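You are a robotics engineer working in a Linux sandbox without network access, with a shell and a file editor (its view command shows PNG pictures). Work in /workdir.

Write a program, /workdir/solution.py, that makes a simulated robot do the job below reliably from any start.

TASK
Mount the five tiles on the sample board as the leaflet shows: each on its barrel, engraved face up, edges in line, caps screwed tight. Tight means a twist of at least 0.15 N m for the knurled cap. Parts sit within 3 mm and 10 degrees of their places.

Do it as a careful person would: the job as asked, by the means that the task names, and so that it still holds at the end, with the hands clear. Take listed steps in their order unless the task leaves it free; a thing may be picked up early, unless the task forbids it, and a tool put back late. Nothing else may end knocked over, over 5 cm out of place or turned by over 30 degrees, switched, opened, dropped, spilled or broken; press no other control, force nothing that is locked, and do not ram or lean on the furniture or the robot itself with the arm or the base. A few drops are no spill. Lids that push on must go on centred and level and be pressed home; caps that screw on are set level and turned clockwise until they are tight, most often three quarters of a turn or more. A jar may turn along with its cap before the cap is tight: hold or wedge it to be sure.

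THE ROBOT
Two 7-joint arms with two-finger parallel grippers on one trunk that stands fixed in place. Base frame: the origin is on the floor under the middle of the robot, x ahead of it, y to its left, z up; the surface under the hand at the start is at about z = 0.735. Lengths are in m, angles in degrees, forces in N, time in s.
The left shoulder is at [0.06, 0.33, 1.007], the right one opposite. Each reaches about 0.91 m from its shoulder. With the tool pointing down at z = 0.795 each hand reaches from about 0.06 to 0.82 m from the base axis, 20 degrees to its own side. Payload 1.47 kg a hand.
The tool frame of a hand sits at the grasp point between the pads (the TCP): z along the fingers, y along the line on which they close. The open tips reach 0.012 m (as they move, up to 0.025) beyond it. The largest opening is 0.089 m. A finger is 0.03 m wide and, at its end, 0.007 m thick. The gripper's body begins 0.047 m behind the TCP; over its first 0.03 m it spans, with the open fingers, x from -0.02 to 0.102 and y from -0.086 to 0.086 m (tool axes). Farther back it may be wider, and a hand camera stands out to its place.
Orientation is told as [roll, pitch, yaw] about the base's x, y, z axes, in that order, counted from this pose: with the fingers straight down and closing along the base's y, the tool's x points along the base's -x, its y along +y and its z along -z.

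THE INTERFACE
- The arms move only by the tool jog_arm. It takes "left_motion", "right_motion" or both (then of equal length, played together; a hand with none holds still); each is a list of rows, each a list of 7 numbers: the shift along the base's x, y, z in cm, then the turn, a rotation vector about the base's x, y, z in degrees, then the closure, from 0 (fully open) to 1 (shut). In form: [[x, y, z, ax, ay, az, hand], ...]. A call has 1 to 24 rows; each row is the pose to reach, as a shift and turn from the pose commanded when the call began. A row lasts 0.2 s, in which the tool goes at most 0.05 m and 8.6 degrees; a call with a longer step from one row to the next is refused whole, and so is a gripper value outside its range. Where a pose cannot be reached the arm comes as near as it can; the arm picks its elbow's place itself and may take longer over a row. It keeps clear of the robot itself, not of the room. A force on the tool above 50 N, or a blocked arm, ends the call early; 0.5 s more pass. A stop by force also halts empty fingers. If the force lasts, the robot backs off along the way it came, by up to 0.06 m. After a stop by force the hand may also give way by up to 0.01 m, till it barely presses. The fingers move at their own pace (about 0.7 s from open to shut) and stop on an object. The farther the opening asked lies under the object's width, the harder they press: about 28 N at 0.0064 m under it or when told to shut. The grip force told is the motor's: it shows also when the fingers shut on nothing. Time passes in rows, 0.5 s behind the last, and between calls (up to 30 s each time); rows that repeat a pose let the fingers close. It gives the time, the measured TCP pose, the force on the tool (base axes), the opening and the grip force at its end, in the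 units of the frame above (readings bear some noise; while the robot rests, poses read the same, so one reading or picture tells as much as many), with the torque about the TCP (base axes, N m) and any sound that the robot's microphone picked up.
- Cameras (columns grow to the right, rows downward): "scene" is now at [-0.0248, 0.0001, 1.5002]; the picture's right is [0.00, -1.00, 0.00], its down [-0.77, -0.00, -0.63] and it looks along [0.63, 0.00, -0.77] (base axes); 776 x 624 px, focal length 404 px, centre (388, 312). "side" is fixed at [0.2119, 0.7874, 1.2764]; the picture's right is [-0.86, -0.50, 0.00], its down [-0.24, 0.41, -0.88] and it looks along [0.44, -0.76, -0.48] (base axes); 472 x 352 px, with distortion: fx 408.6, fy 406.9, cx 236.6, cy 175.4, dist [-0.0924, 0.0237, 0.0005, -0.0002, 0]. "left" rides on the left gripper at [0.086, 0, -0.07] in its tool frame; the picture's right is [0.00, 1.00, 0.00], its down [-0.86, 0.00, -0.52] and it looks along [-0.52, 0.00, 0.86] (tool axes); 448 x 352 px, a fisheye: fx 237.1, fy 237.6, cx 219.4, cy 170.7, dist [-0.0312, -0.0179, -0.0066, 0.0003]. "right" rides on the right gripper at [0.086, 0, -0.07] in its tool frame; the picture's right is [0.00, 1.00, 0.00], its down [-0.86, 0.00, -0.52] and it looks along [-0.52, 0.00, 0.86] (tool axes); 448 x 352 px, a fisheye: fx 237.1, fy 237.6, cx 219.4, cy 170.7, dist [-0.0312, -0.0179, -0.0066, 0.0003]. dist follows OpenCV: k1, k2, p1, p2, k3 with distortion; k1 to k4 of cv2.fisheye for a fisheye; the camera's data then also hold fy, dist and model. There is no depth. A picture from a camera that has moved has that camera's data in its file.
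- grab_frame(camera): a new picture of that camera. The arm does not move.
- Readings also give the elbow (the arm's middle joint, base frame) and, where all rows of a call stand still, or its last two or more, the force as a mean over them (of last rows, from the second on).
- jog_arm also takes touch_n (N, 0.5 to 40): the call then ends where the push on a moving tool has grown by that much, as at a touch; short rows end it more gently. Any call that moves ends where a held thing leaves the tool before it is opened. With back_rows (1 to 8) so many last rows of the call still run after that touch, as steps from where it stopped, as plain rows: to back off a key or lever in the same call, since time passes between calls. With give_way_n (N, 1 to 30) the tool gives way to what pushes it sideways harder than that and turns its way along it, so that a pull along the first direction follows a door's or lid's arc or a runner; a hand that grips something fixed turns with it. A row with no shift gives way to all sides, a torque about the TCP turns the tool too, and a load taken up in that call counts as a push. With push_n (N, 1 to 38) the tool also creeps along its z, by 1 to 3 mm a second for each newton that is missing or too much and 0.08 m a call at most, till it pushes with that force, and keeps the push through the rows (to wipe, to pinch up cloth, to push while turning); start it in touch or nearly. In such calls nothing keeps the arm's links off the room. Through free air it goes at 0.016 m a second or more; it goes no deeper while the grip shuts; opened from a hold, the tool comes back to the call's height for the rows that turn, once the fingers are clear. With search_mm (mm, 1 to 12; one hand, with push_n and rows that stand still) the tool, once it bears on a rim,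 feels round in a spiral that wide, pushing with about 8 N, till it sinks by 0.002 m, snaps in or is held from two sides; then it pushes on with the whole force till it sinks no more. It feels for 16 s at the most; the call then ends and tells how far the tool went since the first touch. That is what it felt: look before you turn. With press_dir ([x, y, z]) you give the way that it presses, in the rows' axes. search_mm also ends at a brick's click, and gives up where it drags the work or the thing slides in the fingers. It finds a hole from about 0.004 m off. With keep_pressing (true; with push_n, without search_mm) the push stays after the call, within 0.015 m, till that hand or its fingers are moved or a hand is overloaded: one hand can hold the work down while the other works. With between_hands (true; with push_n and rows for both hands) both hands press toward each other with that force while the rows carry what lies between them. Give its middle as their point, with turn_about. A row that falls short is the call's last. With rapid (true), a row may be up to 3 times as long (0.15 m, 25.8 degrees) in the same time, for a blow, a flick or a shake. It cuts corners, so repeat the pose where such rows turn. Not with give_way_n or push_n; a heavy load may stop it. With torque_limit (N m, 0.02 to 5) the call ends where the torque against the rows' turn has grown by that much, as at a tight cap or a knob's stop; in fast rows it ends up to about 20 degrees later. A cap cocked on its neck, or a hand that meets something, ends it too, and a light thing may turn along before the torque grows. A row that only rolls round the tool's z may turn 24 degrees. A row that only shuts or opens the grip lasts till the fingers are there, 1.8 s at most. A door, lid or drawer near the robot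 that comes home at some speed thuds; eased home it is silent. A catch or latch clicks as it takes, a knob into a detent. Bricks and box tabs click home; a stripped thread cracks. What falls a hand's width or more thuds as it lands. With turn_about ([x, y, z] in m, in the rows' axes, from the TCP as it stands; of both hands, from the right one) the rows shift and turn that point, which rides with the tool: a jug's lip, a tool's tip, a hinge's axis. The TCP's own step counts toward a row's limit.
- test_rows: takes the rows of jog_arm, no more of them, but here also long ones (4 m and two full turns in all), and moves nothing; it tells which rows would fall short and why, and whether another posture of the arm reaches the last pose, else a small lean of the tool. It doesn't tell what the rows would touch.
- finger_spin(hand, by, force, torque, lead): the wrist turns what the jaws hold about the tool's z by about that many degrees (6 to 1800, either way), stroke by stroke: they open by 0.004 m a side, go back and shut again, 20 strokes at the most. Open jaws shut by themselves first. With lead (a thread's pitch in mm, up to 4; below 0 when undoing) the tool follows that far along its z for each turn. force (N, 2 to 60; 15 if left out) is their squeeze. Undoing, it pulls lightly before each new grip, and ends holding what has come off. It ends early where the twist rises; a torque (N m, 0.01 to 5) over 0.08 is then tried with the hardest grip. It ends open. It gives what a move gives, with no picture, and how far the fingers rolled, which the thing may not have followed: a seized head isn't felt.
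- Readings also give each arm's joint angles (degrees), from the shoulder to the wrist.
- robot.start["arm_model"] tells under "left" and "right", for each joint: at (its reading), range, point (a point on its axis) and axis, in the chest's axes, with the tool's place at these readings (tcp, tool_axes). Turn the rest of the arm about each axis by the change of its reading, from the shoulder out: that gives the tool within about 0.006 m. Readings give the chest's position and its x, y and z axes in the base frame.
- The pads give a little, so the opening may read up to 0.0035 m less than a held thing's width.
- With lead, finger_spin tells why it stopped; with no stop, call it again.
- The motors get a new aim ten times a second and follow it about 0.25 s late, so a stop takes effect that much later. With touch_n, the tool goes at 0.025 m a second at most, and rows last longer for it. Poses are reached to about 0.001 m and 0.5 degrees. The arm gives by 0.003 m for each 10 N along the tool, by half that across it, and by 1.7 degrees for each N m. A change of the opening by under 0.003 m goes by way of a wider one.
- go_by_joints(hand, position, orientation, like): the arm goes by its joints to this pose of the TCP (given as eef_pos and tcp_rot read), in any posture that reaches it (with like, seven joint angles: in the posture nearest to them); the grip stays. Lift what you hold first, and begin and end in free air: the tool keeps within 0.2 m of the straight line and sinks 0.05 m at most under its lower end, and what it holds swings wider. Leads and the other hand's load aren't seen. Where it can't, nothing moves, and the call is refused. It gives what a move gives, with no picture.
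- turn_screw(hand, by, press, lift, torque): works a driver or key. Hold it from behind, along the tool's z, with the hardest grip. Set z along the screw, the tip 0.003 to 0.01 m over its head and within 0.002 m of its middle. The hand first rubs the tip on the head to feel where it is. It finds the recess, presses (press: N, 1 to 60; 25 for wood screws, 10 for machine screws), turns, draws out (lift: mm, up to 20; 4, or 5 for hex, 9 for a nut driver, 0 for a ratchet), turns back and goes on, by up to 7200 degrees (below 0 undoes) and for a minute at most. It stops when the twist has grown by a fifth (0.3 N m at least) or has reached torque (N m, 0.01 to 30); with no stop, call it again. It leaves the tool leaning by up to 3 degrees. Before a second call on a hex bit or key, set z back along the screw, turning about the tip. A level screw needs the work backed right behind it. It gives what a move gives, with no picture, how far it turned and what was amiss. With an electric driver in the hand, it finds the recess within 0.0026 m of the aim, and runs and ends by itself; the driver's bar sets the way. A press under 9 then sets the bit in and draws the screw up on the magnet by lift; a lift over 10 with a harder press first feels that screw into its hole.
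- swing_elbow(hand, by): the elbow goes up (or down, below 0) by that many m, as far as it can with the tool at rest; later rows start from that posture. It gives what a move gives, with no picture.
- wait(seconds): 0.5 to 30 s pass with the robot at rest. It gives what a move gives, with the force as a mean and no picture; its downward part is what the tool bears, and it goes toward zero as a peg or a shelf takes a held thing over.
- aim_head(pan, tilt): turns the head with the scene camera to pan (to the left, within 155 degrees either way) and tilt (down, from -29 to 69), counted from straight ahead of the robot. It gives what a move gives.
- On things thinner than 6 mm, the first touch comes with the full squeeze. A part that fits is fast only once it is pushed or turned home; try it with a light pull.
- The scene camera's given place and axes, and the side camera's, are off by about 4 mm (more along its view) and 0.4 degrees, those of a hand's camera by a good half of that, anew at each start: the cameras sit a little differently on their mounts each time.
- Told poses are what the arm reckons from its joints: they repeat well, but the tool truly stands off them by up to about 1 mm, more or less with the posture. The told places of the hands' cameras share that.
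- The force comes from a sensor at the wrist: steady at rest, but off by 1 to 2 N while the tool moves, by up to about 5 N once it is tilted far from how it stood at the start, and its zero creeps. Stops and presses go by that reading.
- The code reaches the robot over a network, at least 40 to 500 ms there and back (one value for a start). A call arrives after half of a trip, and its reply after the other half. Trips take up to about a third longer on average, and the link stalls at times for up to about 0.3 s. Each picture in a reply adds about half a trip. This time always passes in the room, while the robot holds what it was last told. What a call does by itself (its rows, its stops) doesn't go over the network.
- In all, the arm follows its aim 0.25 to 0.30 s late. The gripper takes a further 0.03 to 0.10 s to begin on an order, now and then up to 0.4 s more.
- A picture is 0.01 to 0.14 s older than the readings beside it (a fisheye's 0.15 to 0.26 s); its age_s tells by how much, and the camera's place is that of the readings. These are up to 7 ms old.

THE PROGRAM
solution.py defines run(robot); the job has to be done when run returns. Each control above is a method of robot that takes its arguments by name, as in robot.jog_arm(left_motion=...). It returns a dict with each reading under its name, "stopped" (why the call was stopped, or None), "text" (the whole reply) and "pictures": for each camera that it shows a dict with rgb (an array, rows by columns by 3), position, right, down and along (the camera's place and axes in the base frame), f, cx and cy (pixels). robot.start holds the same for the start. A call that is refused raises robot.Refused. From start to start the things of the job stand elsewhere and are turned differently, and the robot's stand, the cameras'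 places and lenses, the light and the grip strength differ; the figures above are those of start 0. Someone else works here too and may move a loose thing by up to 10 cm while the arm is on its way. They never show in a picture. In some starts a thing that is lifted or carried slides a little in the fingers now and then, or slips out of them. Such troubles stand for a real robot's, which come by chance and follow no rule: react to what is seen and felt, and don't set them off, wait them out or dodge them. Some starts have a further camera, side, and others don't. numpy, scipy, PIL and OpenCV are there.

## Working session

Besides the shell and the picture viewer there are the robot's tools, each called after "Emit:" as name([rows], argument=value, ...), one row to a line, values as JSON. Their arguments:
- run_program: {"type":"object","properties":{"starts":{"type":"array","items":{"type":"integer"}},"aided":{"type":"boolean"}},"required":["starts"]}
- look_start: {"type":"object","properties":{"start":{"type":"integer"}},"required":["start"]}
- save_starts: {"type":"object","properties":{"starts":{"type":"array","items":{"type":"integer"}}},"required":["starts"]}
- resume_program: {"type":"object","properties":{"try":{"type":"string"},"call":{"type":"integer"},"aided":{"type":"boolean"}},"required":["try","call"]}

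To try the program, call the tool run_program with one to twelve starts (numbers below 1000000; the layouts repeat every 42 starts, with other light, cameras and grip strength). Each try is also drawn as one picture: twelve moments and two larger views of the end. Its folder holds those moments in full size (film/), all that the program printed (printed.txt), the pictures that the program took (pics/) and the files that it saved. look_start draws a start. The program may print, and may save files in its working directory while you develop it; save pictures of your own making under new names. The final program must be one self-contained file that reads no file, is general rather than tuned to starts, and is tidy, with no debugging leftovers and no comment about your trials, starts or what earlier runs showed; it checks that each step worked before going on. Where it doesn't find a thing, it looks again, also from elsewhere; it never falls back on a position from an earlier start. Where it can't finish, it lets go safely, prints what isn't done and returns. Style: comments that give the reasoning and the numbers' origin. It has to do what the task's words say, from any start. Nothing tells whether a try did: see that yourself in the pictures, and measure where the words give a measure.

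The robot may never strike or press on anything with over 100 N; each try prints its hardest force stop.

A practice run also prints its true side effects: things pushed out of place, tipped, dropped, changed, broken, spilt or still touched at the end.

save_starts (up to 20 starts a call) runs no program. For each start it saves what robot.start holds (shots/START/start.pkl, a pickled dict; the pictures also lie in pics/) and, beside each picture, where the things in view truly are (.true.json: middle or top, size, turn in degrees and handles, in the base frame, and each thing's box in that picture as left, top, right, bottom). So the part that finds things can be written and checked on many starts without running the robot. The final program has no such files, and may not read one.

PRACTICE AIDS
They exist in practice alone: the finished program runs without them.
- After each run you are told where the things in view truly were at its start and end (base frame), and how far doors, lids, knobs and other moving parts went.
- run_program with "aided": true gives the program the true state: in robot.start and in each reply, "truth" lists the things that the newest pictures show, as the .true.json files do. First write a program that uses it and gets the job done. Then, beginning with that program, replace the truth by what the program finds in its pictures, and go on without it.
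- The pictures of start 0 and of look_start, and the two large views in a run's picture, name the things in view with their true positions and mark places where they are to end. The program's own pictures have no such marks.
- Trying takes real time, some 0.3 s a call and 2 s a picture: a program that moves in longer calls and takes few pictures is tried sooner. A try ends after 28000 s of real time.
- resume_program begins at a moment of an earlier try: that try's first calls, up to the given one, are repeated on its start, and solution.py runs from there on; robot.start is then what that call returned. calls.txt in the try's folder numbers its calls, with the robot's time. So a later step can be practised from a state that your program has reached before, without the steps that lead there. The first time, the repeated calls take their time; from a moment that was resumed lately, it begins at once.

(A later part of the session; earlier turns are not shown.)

View /workdir/v/m.png

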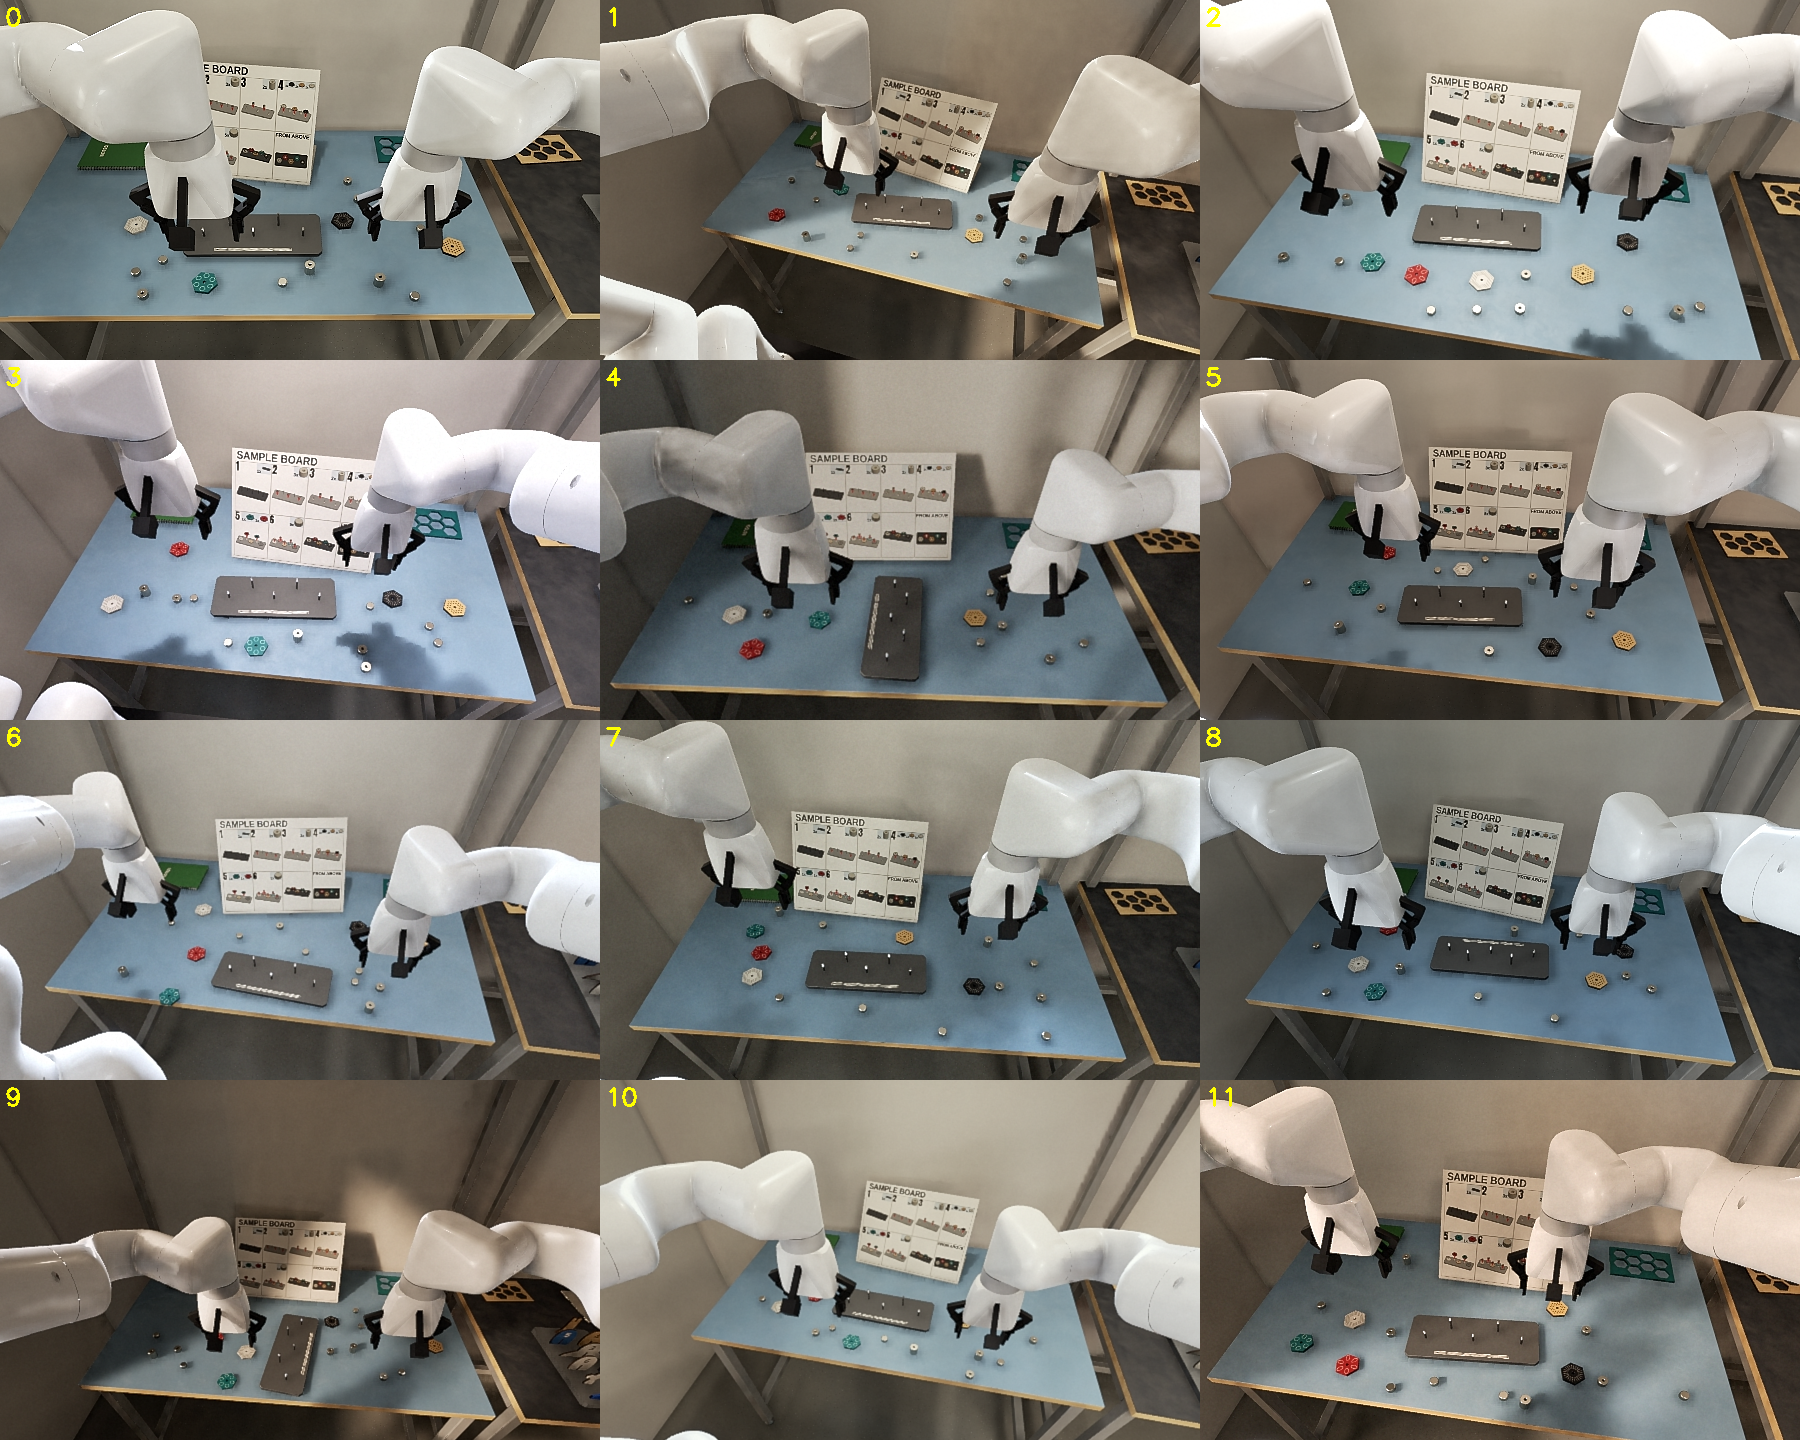

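```bash
cd /workdir; cat > leaf.py <<'E'
import pickle,cv2,numpy as np,sys
ims=[]
for s,(x,y) in {2:(320,128),5:(322,140),6:(305,150),7:(282,145),8:(322,138),10:(350,155)}.items():
    d=pickle.load(open(f'shots/{s}/start.pkl','rb'))
    im=d['pictures']['scene']['rgb'][y:y+135,x:x+170].copy()
    ims.append(cv2.resize(im,None,fx=3.6,fy=3.6,interpolation=cv2.INTER_CUBIC))
m=np.vstack([np.hstack(ims[i:i+3]) for i in range(0,6,3)])
cv2.imwrite('v/m.png',m[...,::-1])
E
python3 leaf.py; python3 - <<'E'
import json,glob,numpy as np
B=[];P=[]
for s in range(40):
    th={}
    for f in glob.glob(f'/workdir/shots/{s}/pics/*.true.json'):
        for t in json.load(open(f))['things']:
            th[(t['name'],tuple(t['centre']))]=t
    b=[t for t in th.values() if 'board' in t['name']][0]
    ps=np.array([t['centre'][:2] for t in th.values() if 'board' not in t['name']])
    dd=np.linalg.norm(ps[:,None]-ps[None],axis=2)+np.eye(len(ps))
    dl=np.linalg.norm(ps-[.06,.33],axis=1);dr=np.linalg.norm(ps-[.06,-.33],axis=1)
    print(s,len(th),len(glob.glob(f'/workdir/shots/{s}/pics/*.png')),b['centre'][:2],b['yaw'],b['foot_top_z'],'mind',dd.min().round(3),'x',ps[:,0].min(),ps[:,0].max(),'y',ps[:,1].min(),ps[:,1].max(),'reach',np.minimum(dl,dr).max().round(3),set(t['tilt'] for t in th.values()),set(t['name'] for t in th.values())-{'beige tile','black tile','red tile','teal tile','white tile','grey sample board','knurled cap','short barrel','tall barrel'})
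E
```

```text
0 16 4 [0.66, 0.08] -90.0 [0.735, 0.792] mind 0.067 x 0.472 0.867 y -0.414 0.388 reach 0.821 {0} set()
1 16 4 [0.682, 0.174] -80.0 [0.735, 0.792] mind 0.061 x 0.479 0.851 y -0.287 0.616 reach 0.82 {0} set()
2 16 4 [0.647, 0.16] -85.0 [0.735, 0.792] mind 0.064 x 0.373 0.68 y -0.389 0.63 reach 0.658 {0} set()
3 16 4 [0.507, 0.095] -86.0 [0.735, 0.792] mind 0.047 x 0.32 0.661 y -0.401 0.537 reach 0.607 {0} set()
4 16 4 [0.631, 0.012] 177.0 [0.735, 0.792] mind 0.07 x 0.531 0.869 y -0.456 0.574 reach 0.811 {0} set()
5 16 4 [0.589, 0.154] -85.0 [0.735, 0.792] mind 0.06 x 0.447 0.783 y -0.288 0.621 reach 0.756 {0} set()
6 16 4 [0.55, 0.151] -95.0 [0.735, 0.792] mind 0.044 x 0.445 0.818 y -0.289 0.593 reach 0.78 {0} set()
7 16 4 [0.546, 0.108] -90.0 [0.735, 0.792] mind 0.07 x 0.367 0.772 y -0.379 0.486 reach 0.719 {0} set()
8 16 4 [0.674, 0.119] 92.0 [0.735, 0.792] mind 0.075 x 0.478 0.809 y -0.331 0.654 reach 0.777 {0} set()
9 16 4 [0.62, 0.053] -8.0 [0.735, 0.792] mind 0.063 x 0.48 0.842 y -0.438 0.543 reach 0.796 {0} set()
10 16 4 [0.721, 0.171] -93.0 [0.735, 0.792] mind 0.055 x 0.506 0.787 y -0.329 0.605 reach 0.753 {0} set()
11 16 4 [0.541, 0.135] -86.0 [0.735, 0.792] mind 0.052 x 0.368 0.811 y -0.381 0.58 reach 0.754 {0} set()
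12 16 4 [0.467, 0.081] -163.0 [0.735, 0.792] mind 0.081 x 0.319 0.658 y -0.376 0.53 reach 0.614 {0} set()
13 16 4 [0.54, 0.145] -88.0 [0.735, 0.792] mind 0.062 x 0.375 0.794 y -0.224 0.621 reach 0.736 {0} set()
14 16 4 [0.601, -0.003] -95.0 [0.735, 0.792] mind 0.064 x 0.43 0.773 y -0.453 0.518 reach 0.714 {0} set()
15 16 4 [0.679, 0.111] -92.0 [0.735, 0.792] mind 0.07 x 0.466 0.878 y -0.436 0.597 reach 0.818 {0} set()
16 16 4 [0.592, 0.187] 91.0 [0.735, 0.792] mind 0.069 x 0.393 0.66 y -0.355 0.629 reach 0.624 {0} set()
17 16 4 [0.504, 0.251] 90.0 [0.735, 0.792] mind 0.065 x 0.476 0.816 y -0.272 0.652 reach 0.763 {0} set()
18 16 4 [0.61, 0.08] -90.0 [0.735, 0.792] mind 0.059 x 0.416 0.831 y -0.366 0.411 reach 0.791 {0} set()
19 16 4 [0.442, 0.211] 92.0 [0.735, 0.792] mind 0.056 x 0.331 0.665 y -0.225 0.683 reach 0.621 {0} set()
20 16 4 [0.647, 0.031] -77.0 [0.735, 0.792] mind 0.061 x 0.487 0.814 y -0.491 0.415 reach 0.765 {0} set()
21 16 4 [0.567, -0.098] 91.0 [0.735, 0.792] mind 0.06 x 0.346 0.78 y -0.402 0.553 reach 0.726 {0} set()
22 16 4 [0.608, 0.203] -90.0 [0.735, 0.792] mind 0.074 x 0.384 0.735 y -0.211 0.609 reach 0.733 {0} set()
23 16 4 [0.538, 0.096] -172.0 [0.735, 0.792] mind 0.047 x 0.391 0.691 y -0.372 0.558 reach 0.674 {0} set()
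24 16 4 [0.639, 0.098] -79.0 [0.735, 0.792] mind 0.05 x 0.48 0.827 y -0.435 0.517 reach 0.789 {0} set()
25 16 4 [0.649, 0.145] -164.0 [0.735, 0.792] mind 0.066 x 0.485 0.89 y -0.281 0.703 reach 0.835 {0} set()
26 16 4 [0.531, 0.16] -96.0 [0.735, 0.792] mind 0.057 x 0.353 0.669 y -0.376 0.459 reach 0.643 {0} set()
27 16 4 [0.605, 0.12] 54.0 [0.735, 0.792] mind 0.051 x 0.416 0.854 y -0.4 0.615 reach 0.794 {0} set()
28 16 4 [0.647, 0.063] -6.0 [0.735, 0.792] mind 0.075 x 0.467 0.81 y -0.417 0.522 reach 0.775 {0} set()
29 16 4 [0.597, 0.108] -90.0 [0.735, 0.792] mind 0.054 x 0.429 0.802 y -0.309 0.587 reach 0.745 {0} set()
30 16 4 [0.666, -0.018] -97.0 [0.735, 0.792] mind 0.05 x 0.473 0.819 y -0.439 0.468 reach 0.803 {0} set()
31 16 4 [0.594, 0.018] 21.0 [0.735, 0.792] mind 0.08 x 0.414 0.877 y -0.416 0.54 reach 0.823 {0} set()
32 16 4 [0.676, -0.007] -89.0 [0.735, 0.792] mind 0.057 x 0.466 0.812 y -0.354 0.449 reach 0.753 {0} set()
33 16 4 [0.558, 0.109] -94.0 [0.735, 0.792] mind 0.067 x 0.378 0.709 y -0.369 0.627 reach 0.697 {0} set()
34 16 4 [0.54, 0.014] -94.0 [0.735, 0.792] mind 0.05 x 0.353 0.69 y -0.455 0.532 reach 0.638 {0} set()
35 16 4 [0.614, 0.073] -90.0 [0.735, 0.792] mind 0.055 x 0.419 0.73 y -0.416 0.514 reach 0.672 {0} set()
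36 16 4 [0.613, -0.001] -90.0 [0.735, 0.792] mind 0.051 x 0.364 0.818 y -0.486 0.442 reach 0.759 {0} set()
37 16 4 [0.557, 0.118] -12.0 [0.735, 0.792] mind 0.072 x 0.416 0.702 y -0.38 0.586 reach 0.671 {0} set()
38 16 4 [0.61, 0.03] -90.0 [0.735, 0.792] mind 0.074 x 0.421 0.75 y -0.413 0.497 reach 0.729 {0} set()
39 16 4 [0.517, -0.008] -91.0 [0.735, 0.792] mind 0.071 x 0.331 0.682 y -0.494 0.41 reach 0.623 {0} set()
```

View /workdir/v/m.png

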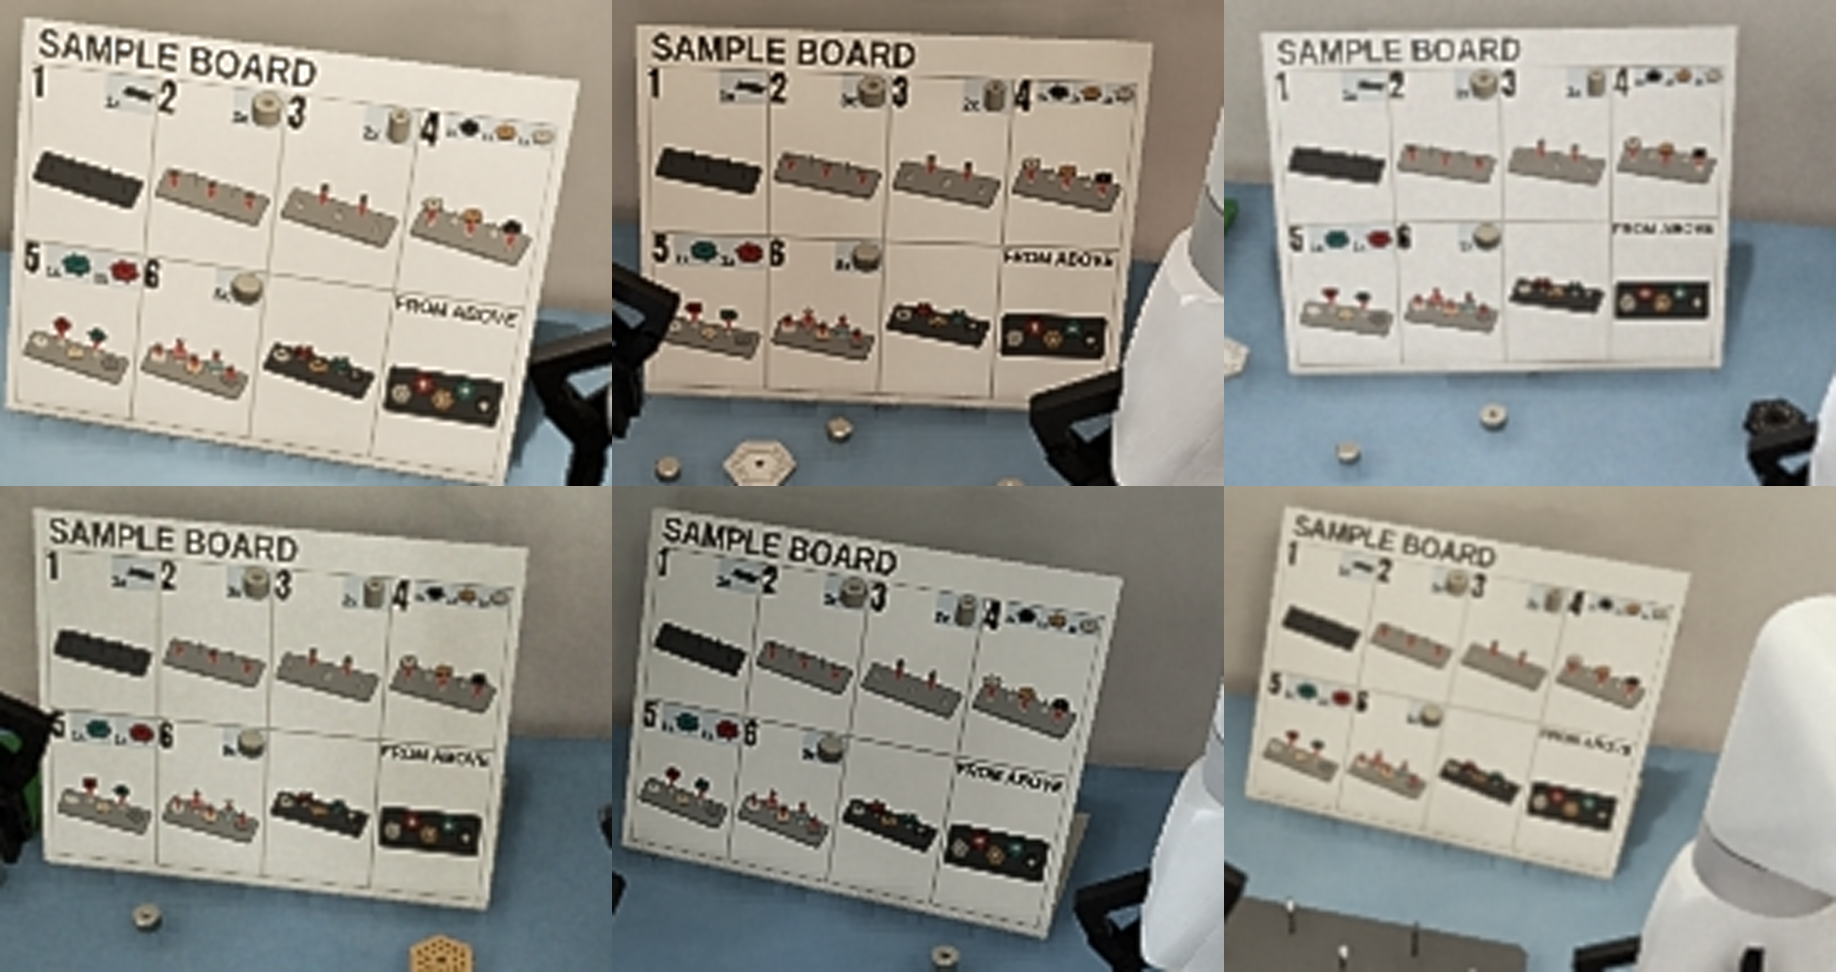

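```bash
cd /workdir; mkdir -p dev; cat > dev/lib0.py <<'E'
import numpy as np, cv2, time, pickle
from scipy.spatial.transform import Rotation as Rot
R0=np.diag([-1.,1,-1])
def rmat(rpy): return Rot.from_euler('xyz',rpy,degrees=True).as_matrix()@R0
def tool(yaw,lean=0):
    return (Rot.from_euler('z',yaw,degrees=True)*Rot.from_euler('y',-lean,degrees=True)).as_matrix()@R0
class A:
    def __init__(s,robot):
        s.r=robot; s.last=robot.start; s.cl={'left':0.,'right':0.}; s.log=[]
    def pose(s,h): return np.array(s.last[h+'_eef_pos']),rmat(s.last[h+'_tcp_rot'])
    def show(s,h,tag=''):
        l=s.last
        print(tag,'t',l['time'],l[h+'_eef_pos'],l[h+'_tcp_rot'],'F',l[h+'_wrist_force'],'M',l[h+'_moment'],'w',l[h+'_gripper_width'],l[h+'_grip_force'],'J',l[h+'_joint angles'],'STOP',l['stopped'],list(l.get('pictures',{})))
    def jog(s,h,rows,**k):
        s.last=s.r.jog_arm(**{h+'_motion':[[float(x) for x in r] for r in rows]},**k); s.cl[h]=rows[-1][6]
        return s.last
    def move(s,h,p,R=None,cl=None,step=0.045,**k):
        for _ in range(4):
            p0,Rc=s.pose(h)
            if R is None: R=Rc
            c=s.cl[h] if cl is None else cl
            d=np.array(p)-p0; rv=np.degrees(Rot.from_matrix(R@Rc.T).as_rotvec())
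            n=int(max(1,np.ceil(np.linalg.norm(d)/step),np.ceil(np.linalg.norm(rv)/8)))
            rows=[[*(d*100*i/n),*(rv*i/n),c] for i in range(1,min(n,24)+1)]
            s.jog(h,rows,**k)
            if n<=24 or s.last['stopped']: break
        s.show(h,'move')
        return s.last
    def grip(s,h,c,n=1):
        s.jog(h,[[0,0,0,0,0,0,c]]*n); s.show(h,'grip')
    def pic(s,h):
        r=s.r.grab_frame(camera=h); return r['pictures'][h]
E
cat > dev/e1.py <<'E'
def run(robot):
    a=A(robot)
    print(robot.start['truth'])
    print([m for m in dir(robot) if not m.startswith('_')])
    t=time.time()
    a.move('left',[0.45,0.35,1.05],tool(0))
    print(a.last['text']); print(time.time()-t)
    r=robot.grab_frame(camera='scene'); print(r['text'], r.keys())
    a.move('left',[0.66,0.08,0.86],tool(0)); a.pic('left')
    a.move('left',[0.64,0.08,0.815],tool(0)); a.pic('left')
    a.move('left',[0.60,0.08,0.85],tool(0,40)); a.pic('left')
    a.move('left',[0.80,0.02,0.90],tool(0,40)); a.pic('left')
    a.move('left',[0.85,-0.03,0.85],tool(-10,40)); a.pic('left')
    a.move('left',[0.6,0.2,0.9],tool(0,0))
    for p in ([0.514,0.188],[0.481,0.322],[0.579,0.295],[0.698,0.388]):
        a.move('left',[*p,0.80],tool(0,0)); a.pic('left')
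    a.move('left',[0.45,0.35,1.05],tool(0))
    for p in ([0.549,-0.056],[0.712,-0.15],[0.619,-0.414]):
        a.move('right',[*p,0.82],tool(0,0)); a.pic('right')
    print(robot.test_rows(right_motion=[[15,0,0,0,0,0,0],[20,0,0,0,0,0,0]])['text'])
E
cat dev/lib0.py dev/e1.py > solution.py
```

```text
(no output)
```

Emit:
run_program(starts=[0], aided=true)

```text
start 0: the program ran to its end; ended at 33 s after 29 calls; force stops 0; side effects: none; picture: runs/004_start0/film.png
truly, at the start (base frame, m): grey sample board middle [0.66, 0.08, 0.763], turned -90.0 degrees; short barrel middle [0.481, 0.322, 0.742], turned 103.0 degrees; white tile middle [0.698, 0.388, 0.739], turned 55.0 degrees; tall barrel middle [0.549, -0.056, 0.749], turned 36.0 degrees; red tile middle [0.79, 0.264, 0.739], turned 65.0 degrees; short barrel middle [0.867, -0.179, 0.742], turned -146.0 degrees; beige tile middle [0.619, -0.414, 0.739], turned 4.0 degrees; tall barrel middle [0.513, -0.215, 0.749], turned 22.0 degrees; teal tile middle [0.514, 0.188, 0.739], turned 82.0 degrees; short barrel middle [0.792, -0.2, 0.742], turned 135.0 degrees; black tile middle [0.712, -0.15, 0.739], turned -143.0 degrees; knurled cap middle [0.579, 0.295, 0.742], turned -139.0 degrees; knurled cap middle [0.543, 0.352, 0.742], turned -57.0 degrees; knurled cap middle [0.472, -0.29, 0.742], turned 14.0 degrees; knurled cap middle [0.511, 0.007, 0.742], turned 154.0 degrees; knurled cap middle [0.68, -0.348, 0.742], turned 178.0 degrees
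truly, at the end (base frame, m): grey sample board middle [0.66, 0.08, 0.763], turned -90.0 degrees; short barrel middle [0.481, 0.322, 0.742], turned 103.0 degrees; white tile middle [0.698, 0.388, 0.739], turned 55.0 degrees; tall barrel middle [0.549, -0.056, 0.749], turned 36.0 degrees; red tile middle [0.79, 0.264, 0.739], turned 65.0 degrees; short barrel middle [0.867, -0.179, 0.742], turned -146.0 degrees; beige tile middle [0.619, -0.414, 0.739], turned 4.0 degrees; tall barrel middle [0.513, -0.215, 0.749], turned 22.0 degrees; teal tile middle [0.514, 0.188, 0.739], turned 82.0 degrees; short barrel middle [0.792, -0.2, 0.742], turned 135.0 degrees; black tile middle [0.712, -0.15, 0.739], turned -143.0 degrees; knurled cap middle [0.579, 0.295, 0.742], turned -139.0 degrees; knurled cap middle [0.543, 0.352, 0.742], turned -57.0 degrees; knurled cap middle [0.472, -0.29, 0.742], turned 14.0 degrees; knurled cap middle [0.511, 0.007, 0.742], turned 154.0 degrees; knurled cap middle [0.68, -0.348, 0.742], turned 178.0 degrees
46.7, -35.2, 74.3, 27.1, 67.2, -171.5] STOP None []
move t 7.9 [0.6399, 0.0805, 0.8139] [0.0, 0.0, 0.0] F [0.3, 0.1, 0.1] M [-0.01, 0.04, 0.0] w 0.0887 0.0 J [47.7, 46.0, -33.5, 83.5, 27.7, 58.8, -172.2] STOP None []
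move t 9.8 [0.5997, 0.0804, 0.8491] [0.0, -40.1, 0.1] F [-0.1, 0.0, 0.3] M [0.01, 0.01, 0.0] w 0.0887 0.2 J [78.1, 32.4, -49.7, 129.0, 9.4, -4.0, -149.1] STOP None []
move t 11.6 [0.7995, 0.019, 0.9002] [0.2, -39.9, 0.1] F [-0.3, -0.5, 0.3] M [0.05, 0.0, 0.03] w 0.0887 0.1 J [45.6, 55.6, -32.2, 68.3, 10.9, 25.9, -153.9] STOP None []
move t 13.6 [0.8446, -0.0246, 0.8559] [-0.2, -40.0, -9.2] F [-0.2, 0.0, 0.3] M [0.01, 0.01, 0.0] w 0.0887 0.1 J [30.6, 81.8, -22.4, 21.9, 9.7, 39.4, -159.9] STOP None []
move t 17.0 [0.6007, 0.2004, 0.899] [-0.1, -0.1, 0.1] F [-0.1, 0.1, 0.1] M [-0.01, -0.01, -0.01] w 0.0887 0.0 J [29.1, 20.8, -17.7, 102.5, 7.4, 57.8, -171.5] STOP None []
move t 18.3 [0.5137, 0.188, 0.8002] [-0.1, -0.2, 0.1] F [-0.1, -0.1, 0.3] M [0.02, -0.01, 0.0] w 0.0887 0.1 J [35.0, 16.8, -17.7, 127.0, 8.4, 37.1, -168.6] STOP None []
move t 19.9 [0.481, 0.3223, 0.7992] [0.1, 0.0, -0.2] F [0.1, 0.1, -0.1] M [-0.01, 0.01, 0.0] w 0.0887 0.1 J [-18.1, 8.4, 18.9, 138.8, -5.0, 33.4, -175.4] STOP None []
move t 21.4 [0.5788, 0.2939, 0.8006] [0.1, 0.3, 0.1] F [0.2, -0.4, -0.3] M [0.06, 0.03, 0.0] w 0.0887 0.0 J [-12.8, 24.1, 17.7, 115.9, -10.9, 41.8, -168.3] STOP None []
move t 23.7 [0.6976, 0.3877, 0.8004] [0.1, -0.1, -0.1] F [-0.1, 0.0, 0.0] M [-0.01, 0.0, 0.0] w 0.0887 0.1 J [-20.7, 45.8, 21.4, 81.5, -18.4, 56.1, -175.0] STOP None []
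move t 26.3 [0.4499, 0.3499, 1.0495] [-0.2, 0.1, 0.1] F [0.0, -0.1, 0.0] M [0.01, 0.0, -0.01] w 0.0887 0.0 J [-117.8, 31.4, 128.8, 119.7, -24.0, 81.9, -160.9] STOP None []
move t 28.3 [0.5498, -0.0565, 0.8197] [-0.3, 0.2, 0.1] F [0.4, -0.1, 0.3] M [0.02, 0.02, -0.01] w 0.0887 0.1 J [66.6, 35.9, -43.4, 103.8, 30.2, 52.8, -170.4] STOP None []
move t 30.1 [0.7109, -0.1491, 0.8202] [0.2, -0.1, -0.2] F [-0.1, 0.3, 0.1] M [-0.04, -0.01, 0.0] w 0.0887 0.0 J [32.0, 53.6, -27.8, 66.1, 24.5, 65.6, -175.8] STOP None []
move t 33.1 [0.6203, -0.4137, 0.82] [-0.1, 0.0, 0.1] F [-0.2, 0.0, 0.0] M [0.0, -0.03, -0.01] w 0.0887 0.0 J [-34.8, 32.0, 30.2, 103.4, -20.6, 49.9, -175.0] STOP None []
right hand would fall short: row 2 (row 2: joint 7 at its end (1 is at the shoulder); short by 0.045 m and 0.0 degrees; no clear posture reaches the last pose from here; it does with the tool turned by [0.0, -30.0, 0.0] degrees about the base axes)
```

```bash
cd /workdir; ls runs/004_start0 runs/004_start0/pics; cut -c1-900 runs/004_start0/printed.txt | head -50; head runs/004_start0/calls.txt | cut -c1-200
```

```text
runs/004_start0:
calls.txt
film
film.png
pics
printed.txt
solution.py

runs/004_start0/pics:
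000_left.json
000_left.png
000_right.json
000_right.png
000_scene.json
000_scene.png
000_side.json
000_side.png
002_scene.json
002_scene.png
004_left.json
004_left.png
007_left.json
007_left.png
009_left.json
009_left.png
011_left.json
011_left.png
014_left.json
014_left.png
017_left.json
017_left.png
020_left.json
020_left.png
022_left.json
022_left.png
024_left.json
024_left.png
028_right.json
028_right.png
030_right.json
030_right.png
033_right.json
033_right.png
[{'name': 'grey sample board', 'centre': [0.66, 0.08, 0.763], 'size': [0.34, 0.136, 0.057], 'yaw': -90.0, 'tilt': 0, 'foot_top_z': [0.735, 0.792]}, {'name': 'short barrel', 'centre': [0.481, 0.322, 0.742], 'size': [0.024, 0.024, 0.014], 'yaw': 103.0, 'tilt': 0, 'foot_top_z': [0.735, 0.749]}, {'name': 'white tile', 'centre': [0.698, 0.388, 0.739], 'size': [0.062, 0.054, 0.008], 'yaw': 55.0, 'tilt': 0, 'foot_top_z': [0.735, 0.743]}, {'name': 'tall barrel', 'centre': [0.549, -0.056, 0.749], 'size': [0.024, 0.024, 0.028], 'yaw': 36.0, 'tilt': 0, 'foot_top_z': [0.735, 0.763]}, {'name': 'red tile', 'centre': [0.79, 0.264, 0.739], 'size': [0.062, 0.054, 0.008], 'yaw': 65.0, 'tilt': 0, 'foot_top_z': [0.735, 0.743]}, {'name': 'short barrel', 'centre': [0.867, -0.179, 0.742], 'size': [0.024, 0.024, 0.014], 'yaw': -146.0, 'tilt': 0, 'foot_top_z': [0.735, 0.749]}, {'name': 'beige tile', 'centre': [0
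['Refused', 'start']
move t 2.6 [0.4503, 0.3486, 1.0505] [0.0, 0.0, 0.0] F [-0.1, 0.0, -0.2] M [0.0, -0.03, 0.0] w 0.0887 0.0 J [51.5, -25.8, -44.2, 120.2, -18.0, 79.4, -166.3] STOP None []
time: 2.6
left_eef_pos: [0.4503, 0.3486, 1.0505]
left_tcp_rot: [0.0, 0.0, 0.0]
left_wrist_force: [-0.1, 0.0, -0.2]
left_moment: [0.0, -0.03, 0.0]
left_gripper_width: 0.0887
left_grip_force: 0.0
left_joint angles: [51.5, -25.8, -44.2, 120.2, -18.0, 79.4, -166.3]
left_elbow: [0.0299, 0.426, 1.2869]
right_eef_pos: [0.42, -0.194, 1.0187]
right_tcp_rot: [-0.1, 0.0, 0.1]
right_wrist_force: [-0.1, -0.1, 0.2]
right_moment: [0.02, 0.0, 0.0]
right_gripper_width: 0.0887
right_grip_force: 0.2
right_joint angles: [80.7, -30.0, -49.3, 125.6, -23.0, 76.3, -138.8]
right_elbow: [0.0801, -0.452, 1.2778]
left joints allow a turn about the tool's z of: [50.0, -360.0]
chest position: [-0.0, 0.0, 1.007]
chest axes: [[1.0, 0.0, 0.0], [0.0, 1.0, 0.0], [0.0, 0.0, 1.0]]
head pan, tilt: [0.1, 50.7]
1.279935598373413
taken dict_keys(['stopped', 'text', 'taken', 'truth', 'pictures'])
move t 5.9 [0.6603, 0.081, 0.8611] [0.0, 0.0, 0.0] F [0.1, 0.0, -0.3] M [0.0, 0.02, -0.01] w 0.0887 0.0 J [45.6, 46.7, -35.2, 74.3, 27.1, 67.2, -171.5] STOP None []
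move t 7.9 [0.6399, 0.0805, 0.8139] [0.0, 0.0, 0.0] F [0.3, 0.1, 0.1] M [-0.01, 0.04, 0.0] w 0.0887 0.0 J [47.7, 46.0, -33.5, 83.5, 27.7, 58.8, -172.2] STOP None []
move t 9.8 [0.5997, 0.0804, 0.8491] [0.0, -40.1, 0.1] F [-0.1, 0.0, 0.3] M [0.01, 0.01, 0.0] w 0.0887 0.2 J [78.1, 32.4, -49.7, 129.0, 9.4, -4.0, -149.1] STOP None []
move t 11.6 [0.7995, 0.019, 0.9002] [0.2, -39.9, 0.1] F [-0.3, -0.5, 0.3] M [0.05, 0.0, 0.03] w 0.0887 0.1 J [45.6, 55.6, -32.2, 68.3, 10.9, 25.9, -153.9] STOP None []
move t 13.6 [0.8446, -0.0246, 0.8559] [-0.2, -40.0, -9.2] F [-0.2, 0.0, 0.3] M [0.01, 0.01, 0.0] w 0.0887 0.1 J [30.6, 81.8, -22.4, 21.9, 9.7, 39.4, -159.9] STOP None []
move t 17.0 [0.6007, 0.2004, 0.899] [-0.1, -0.1, 0.1] F [-0.1, 0.1, 0.1] M [-0.01, -0.01, -0.01] w 0.0887 0.0 J [29.1, 20.8, -17.7, 102.5, 7.4, 57.8, -171.5] STOP None []
move t 18.3 [0.5137, 0.188, 0.8002] [-0.1, -0.2, 0.1] F [-0.1, -0.1, 0.3] M [0.02, -0.01, 0.0] w 0.0887 0.1 J [35.0, 16.8, -17.7, 127.0, 8.4, 37.1, -168.6] STOP None []
move t 19.9 [0.481, 0.3223, 0.7992] [0.1, 0.0, -0.2] F [0.1, 0.1, -0.1] M [-0.01, 0.01, 0.0] w 0.0887 0.1 J [-18.1, 8.4, 18.9, 138.8, -5.0, 33.4, -175.4] STOP None []
move t 21.4 [0.5788, 0.2939, 0.8006] [0.1, 0.3, 0.1] F [0.2, -0.4, -0.3] M [0.06, 0.03, 0.0] w 0.0887 0.0 J [-12.8, 24.1, 17.7, 115.9, -10.9, 41.8, -168.3] STOP None []
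move t 23.7 [0.6976, 0.3877, 0.8004] [0.1, -0.1, -0.1] F [-0.1, 0.0, 0.0] M [-0.01, 0.0, 0.0] w 0.0887 0.1 J [-20.7, 45.8, 21.4, 81.5, -18.4, 56.1, -175.0] STOP None []
move t 26.3 [0.4499, 0.3499, 1.0495] [-0.2, 0.1, 0.1] F [0.0, -0.1, 0.0] M [0.01, 0.0, -0.01] w 0.0887 0.0 J [-117.8, 31.4, 128.8, 119.7, -24.0, 81.9, -160.9] STOP None []
move t 28.3 [0.5498, -0.0565, 0.8197] [-0.3, 0.2, 0.1] F [0.4, -0.1, 0.3] M [0.02, 0.02, -0.01] w 0.0887 0.1 J [66.6, 35.9, -43.4, 103.8, 30.2, 52.8, -170.4] STOP None []
move t 30.1 [0.7109, -0.1491, 0.8202] [0.2, -0.1, -0.2] F [-0.1, 0.3, 0.1] M [-0.04, -0.01, 0.0] w 0.0887 0.0 J [32.0, 53.6, -27.8, 66.1, 24.5, 65.6, -175.8] STOP None []
move t 33.1 [0.6203, -0.4137, 0.82] [-0.1, 0.0, 0.1] F [-0.2, 0.0, 0.0] M [0.0, -0.03, -0.01] w 0.0887 0.0 J [-34.8, 32.0, 30.2, 103.4, -20.6, 49.9, -175.0] STOP None []
right hand would fall short: row 2 (row 2: joint 7 at its end (1 is at the shoulder); short by 0.045 m and 0.0 degrees; no clear posture reaches the last pose from here; it does with the tool turned by [0.0, -30.0, 0.0] degrees about the base axes)
1 2.6 s jog_arm
2 2.7 s grab_frame
3 5.9 s jog_arm
4 6.0 s grab_frame
5 7.9 s jog_arm
6 7.9 s grab_frame
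7 9.8 s jog_arm
8 9.9 s grab_frame
9 11.6 s jog_arm
10 11.7 s grab_frame
```

```bash
cd /workdir; cat > dev/mont.py <<'E'
import sys,cv2,numpy as np,glob
# usage: mont.py cols scale files...
cols=int(sys.argv[1]); sc=float(sys.argv[2]); fs=sys.argv[3:]
ims=[]
for f in fs:
    im=cv2.imread(f); im=cv2.resize(im,None,fx=sc,fy=sc,interpolation=cv2.INTER_CUBIC if sc>1 else cv2.INTER_AREA)
    cv2.putText(im,f.split('/')[-1][:-4],(5,18),0,0.55,(0,255,255),2); ims.append(im)
h=max(i.shape[0] for i in ims); w=max(i.shape[1] for i in ims)
ims=[np.pad(i,((0,h-i.shape[0]),(0,w-i.shape[1]),(0,0))) for i in ims]
while len(ims)%cols: ims.append(np.zeros_like(ims[0]))
cv2.imwrite('/workdir/v/m.png',np.vstack([np.hstack(ims[i:i+cols]) for i in range(0,len(ims),cols)]))
E
python3 dev/mont.py 4 1 $(ls runs/004_start0/pics/*left.png runs/004_start0/pics/*right.png | grep -v 000_)
```

```text
(no output)
```

View /workdir/v/m.png

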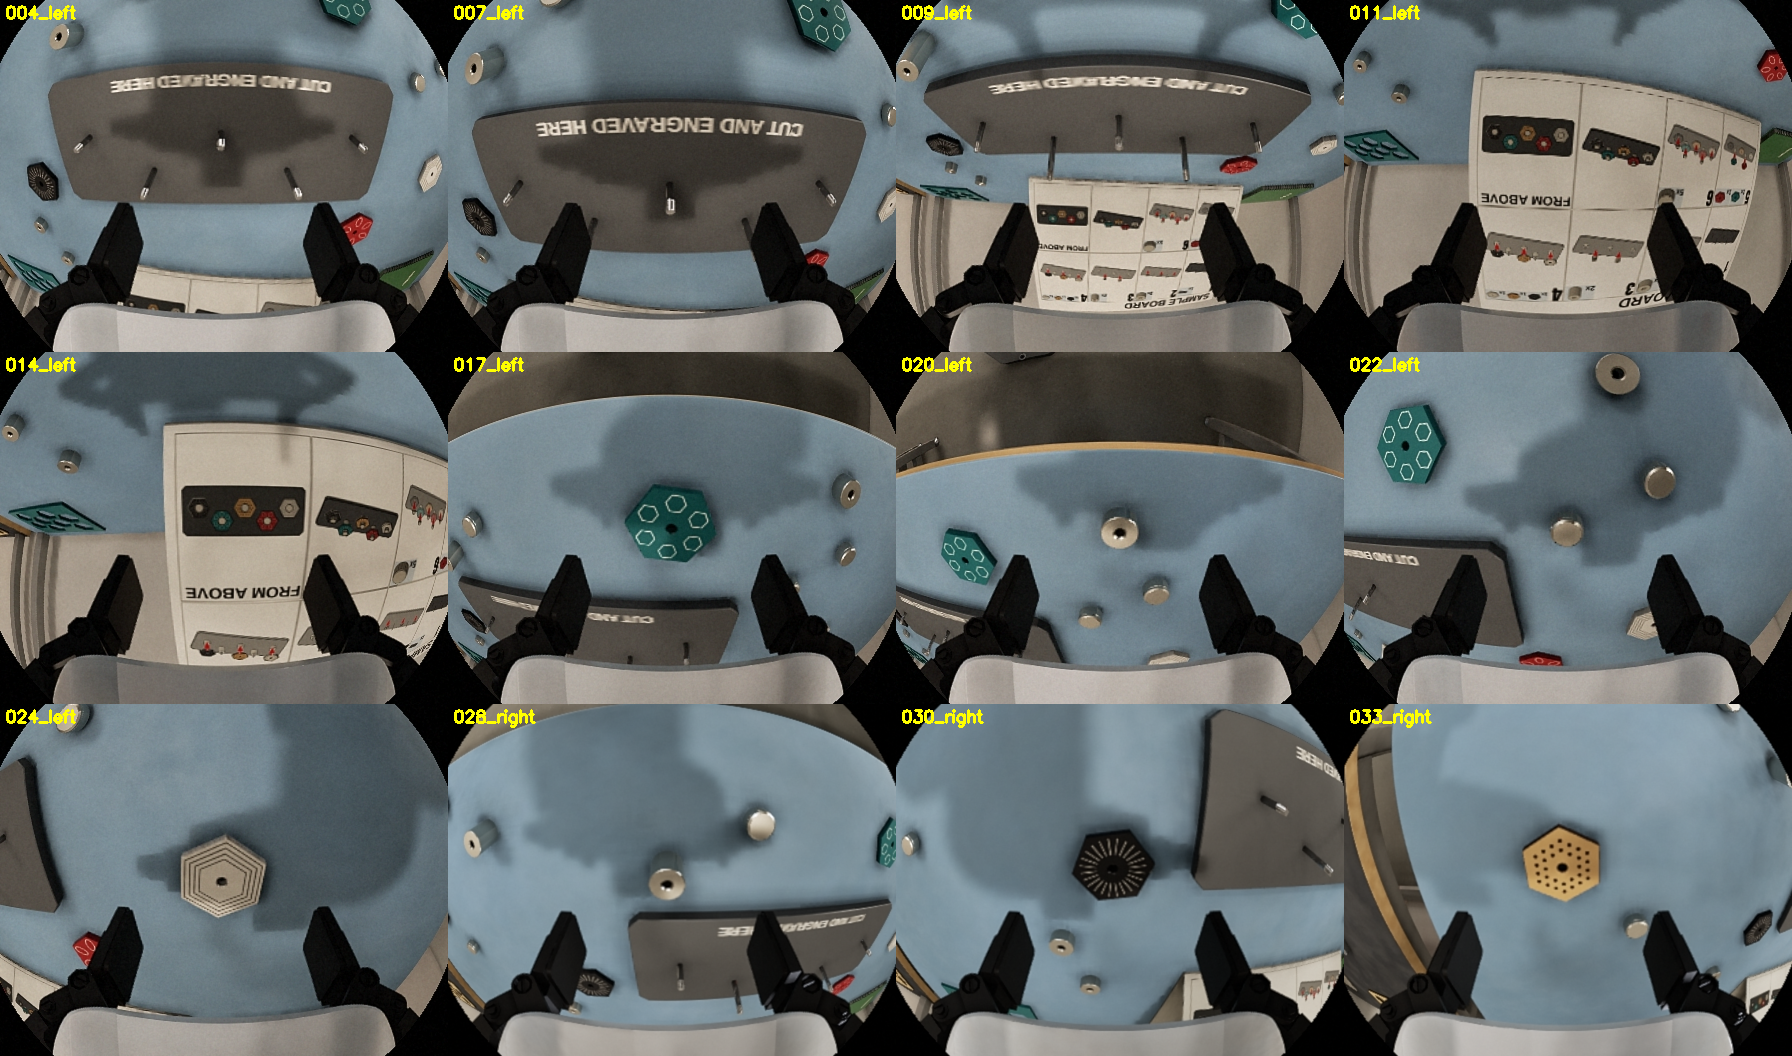

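```bash
cd /workdir; ls runs/004_start0/film; python3 - <<'E'
import cv2,numpy as np
a=cv2.imread('runs/004_start0/pics/014_left.png')[::-1,::-1][150:240,30:280]
b=cv2.imread('runs/004_start0/pics/007_left.png')[90:260,20:270]
c=cv2.imread('runs/004_start0/pics/020_left.png')[150:280,150:400]
m=np.vstack([a,b,c]); cv2.imwrite('v/m.png',cv2.resize(m,None,fx=3.5,fy=3.5,interpolation=cv2.INTER_CUBIC))
E
```

```text
00_0s.png
01_3s.png
02_3s.png
03_8s.png
04_14s.png
05_14s.png
06_20s.png
07_20s.png
08_26s.png
09_33s.png
10_33s.png
11_33s.png
```

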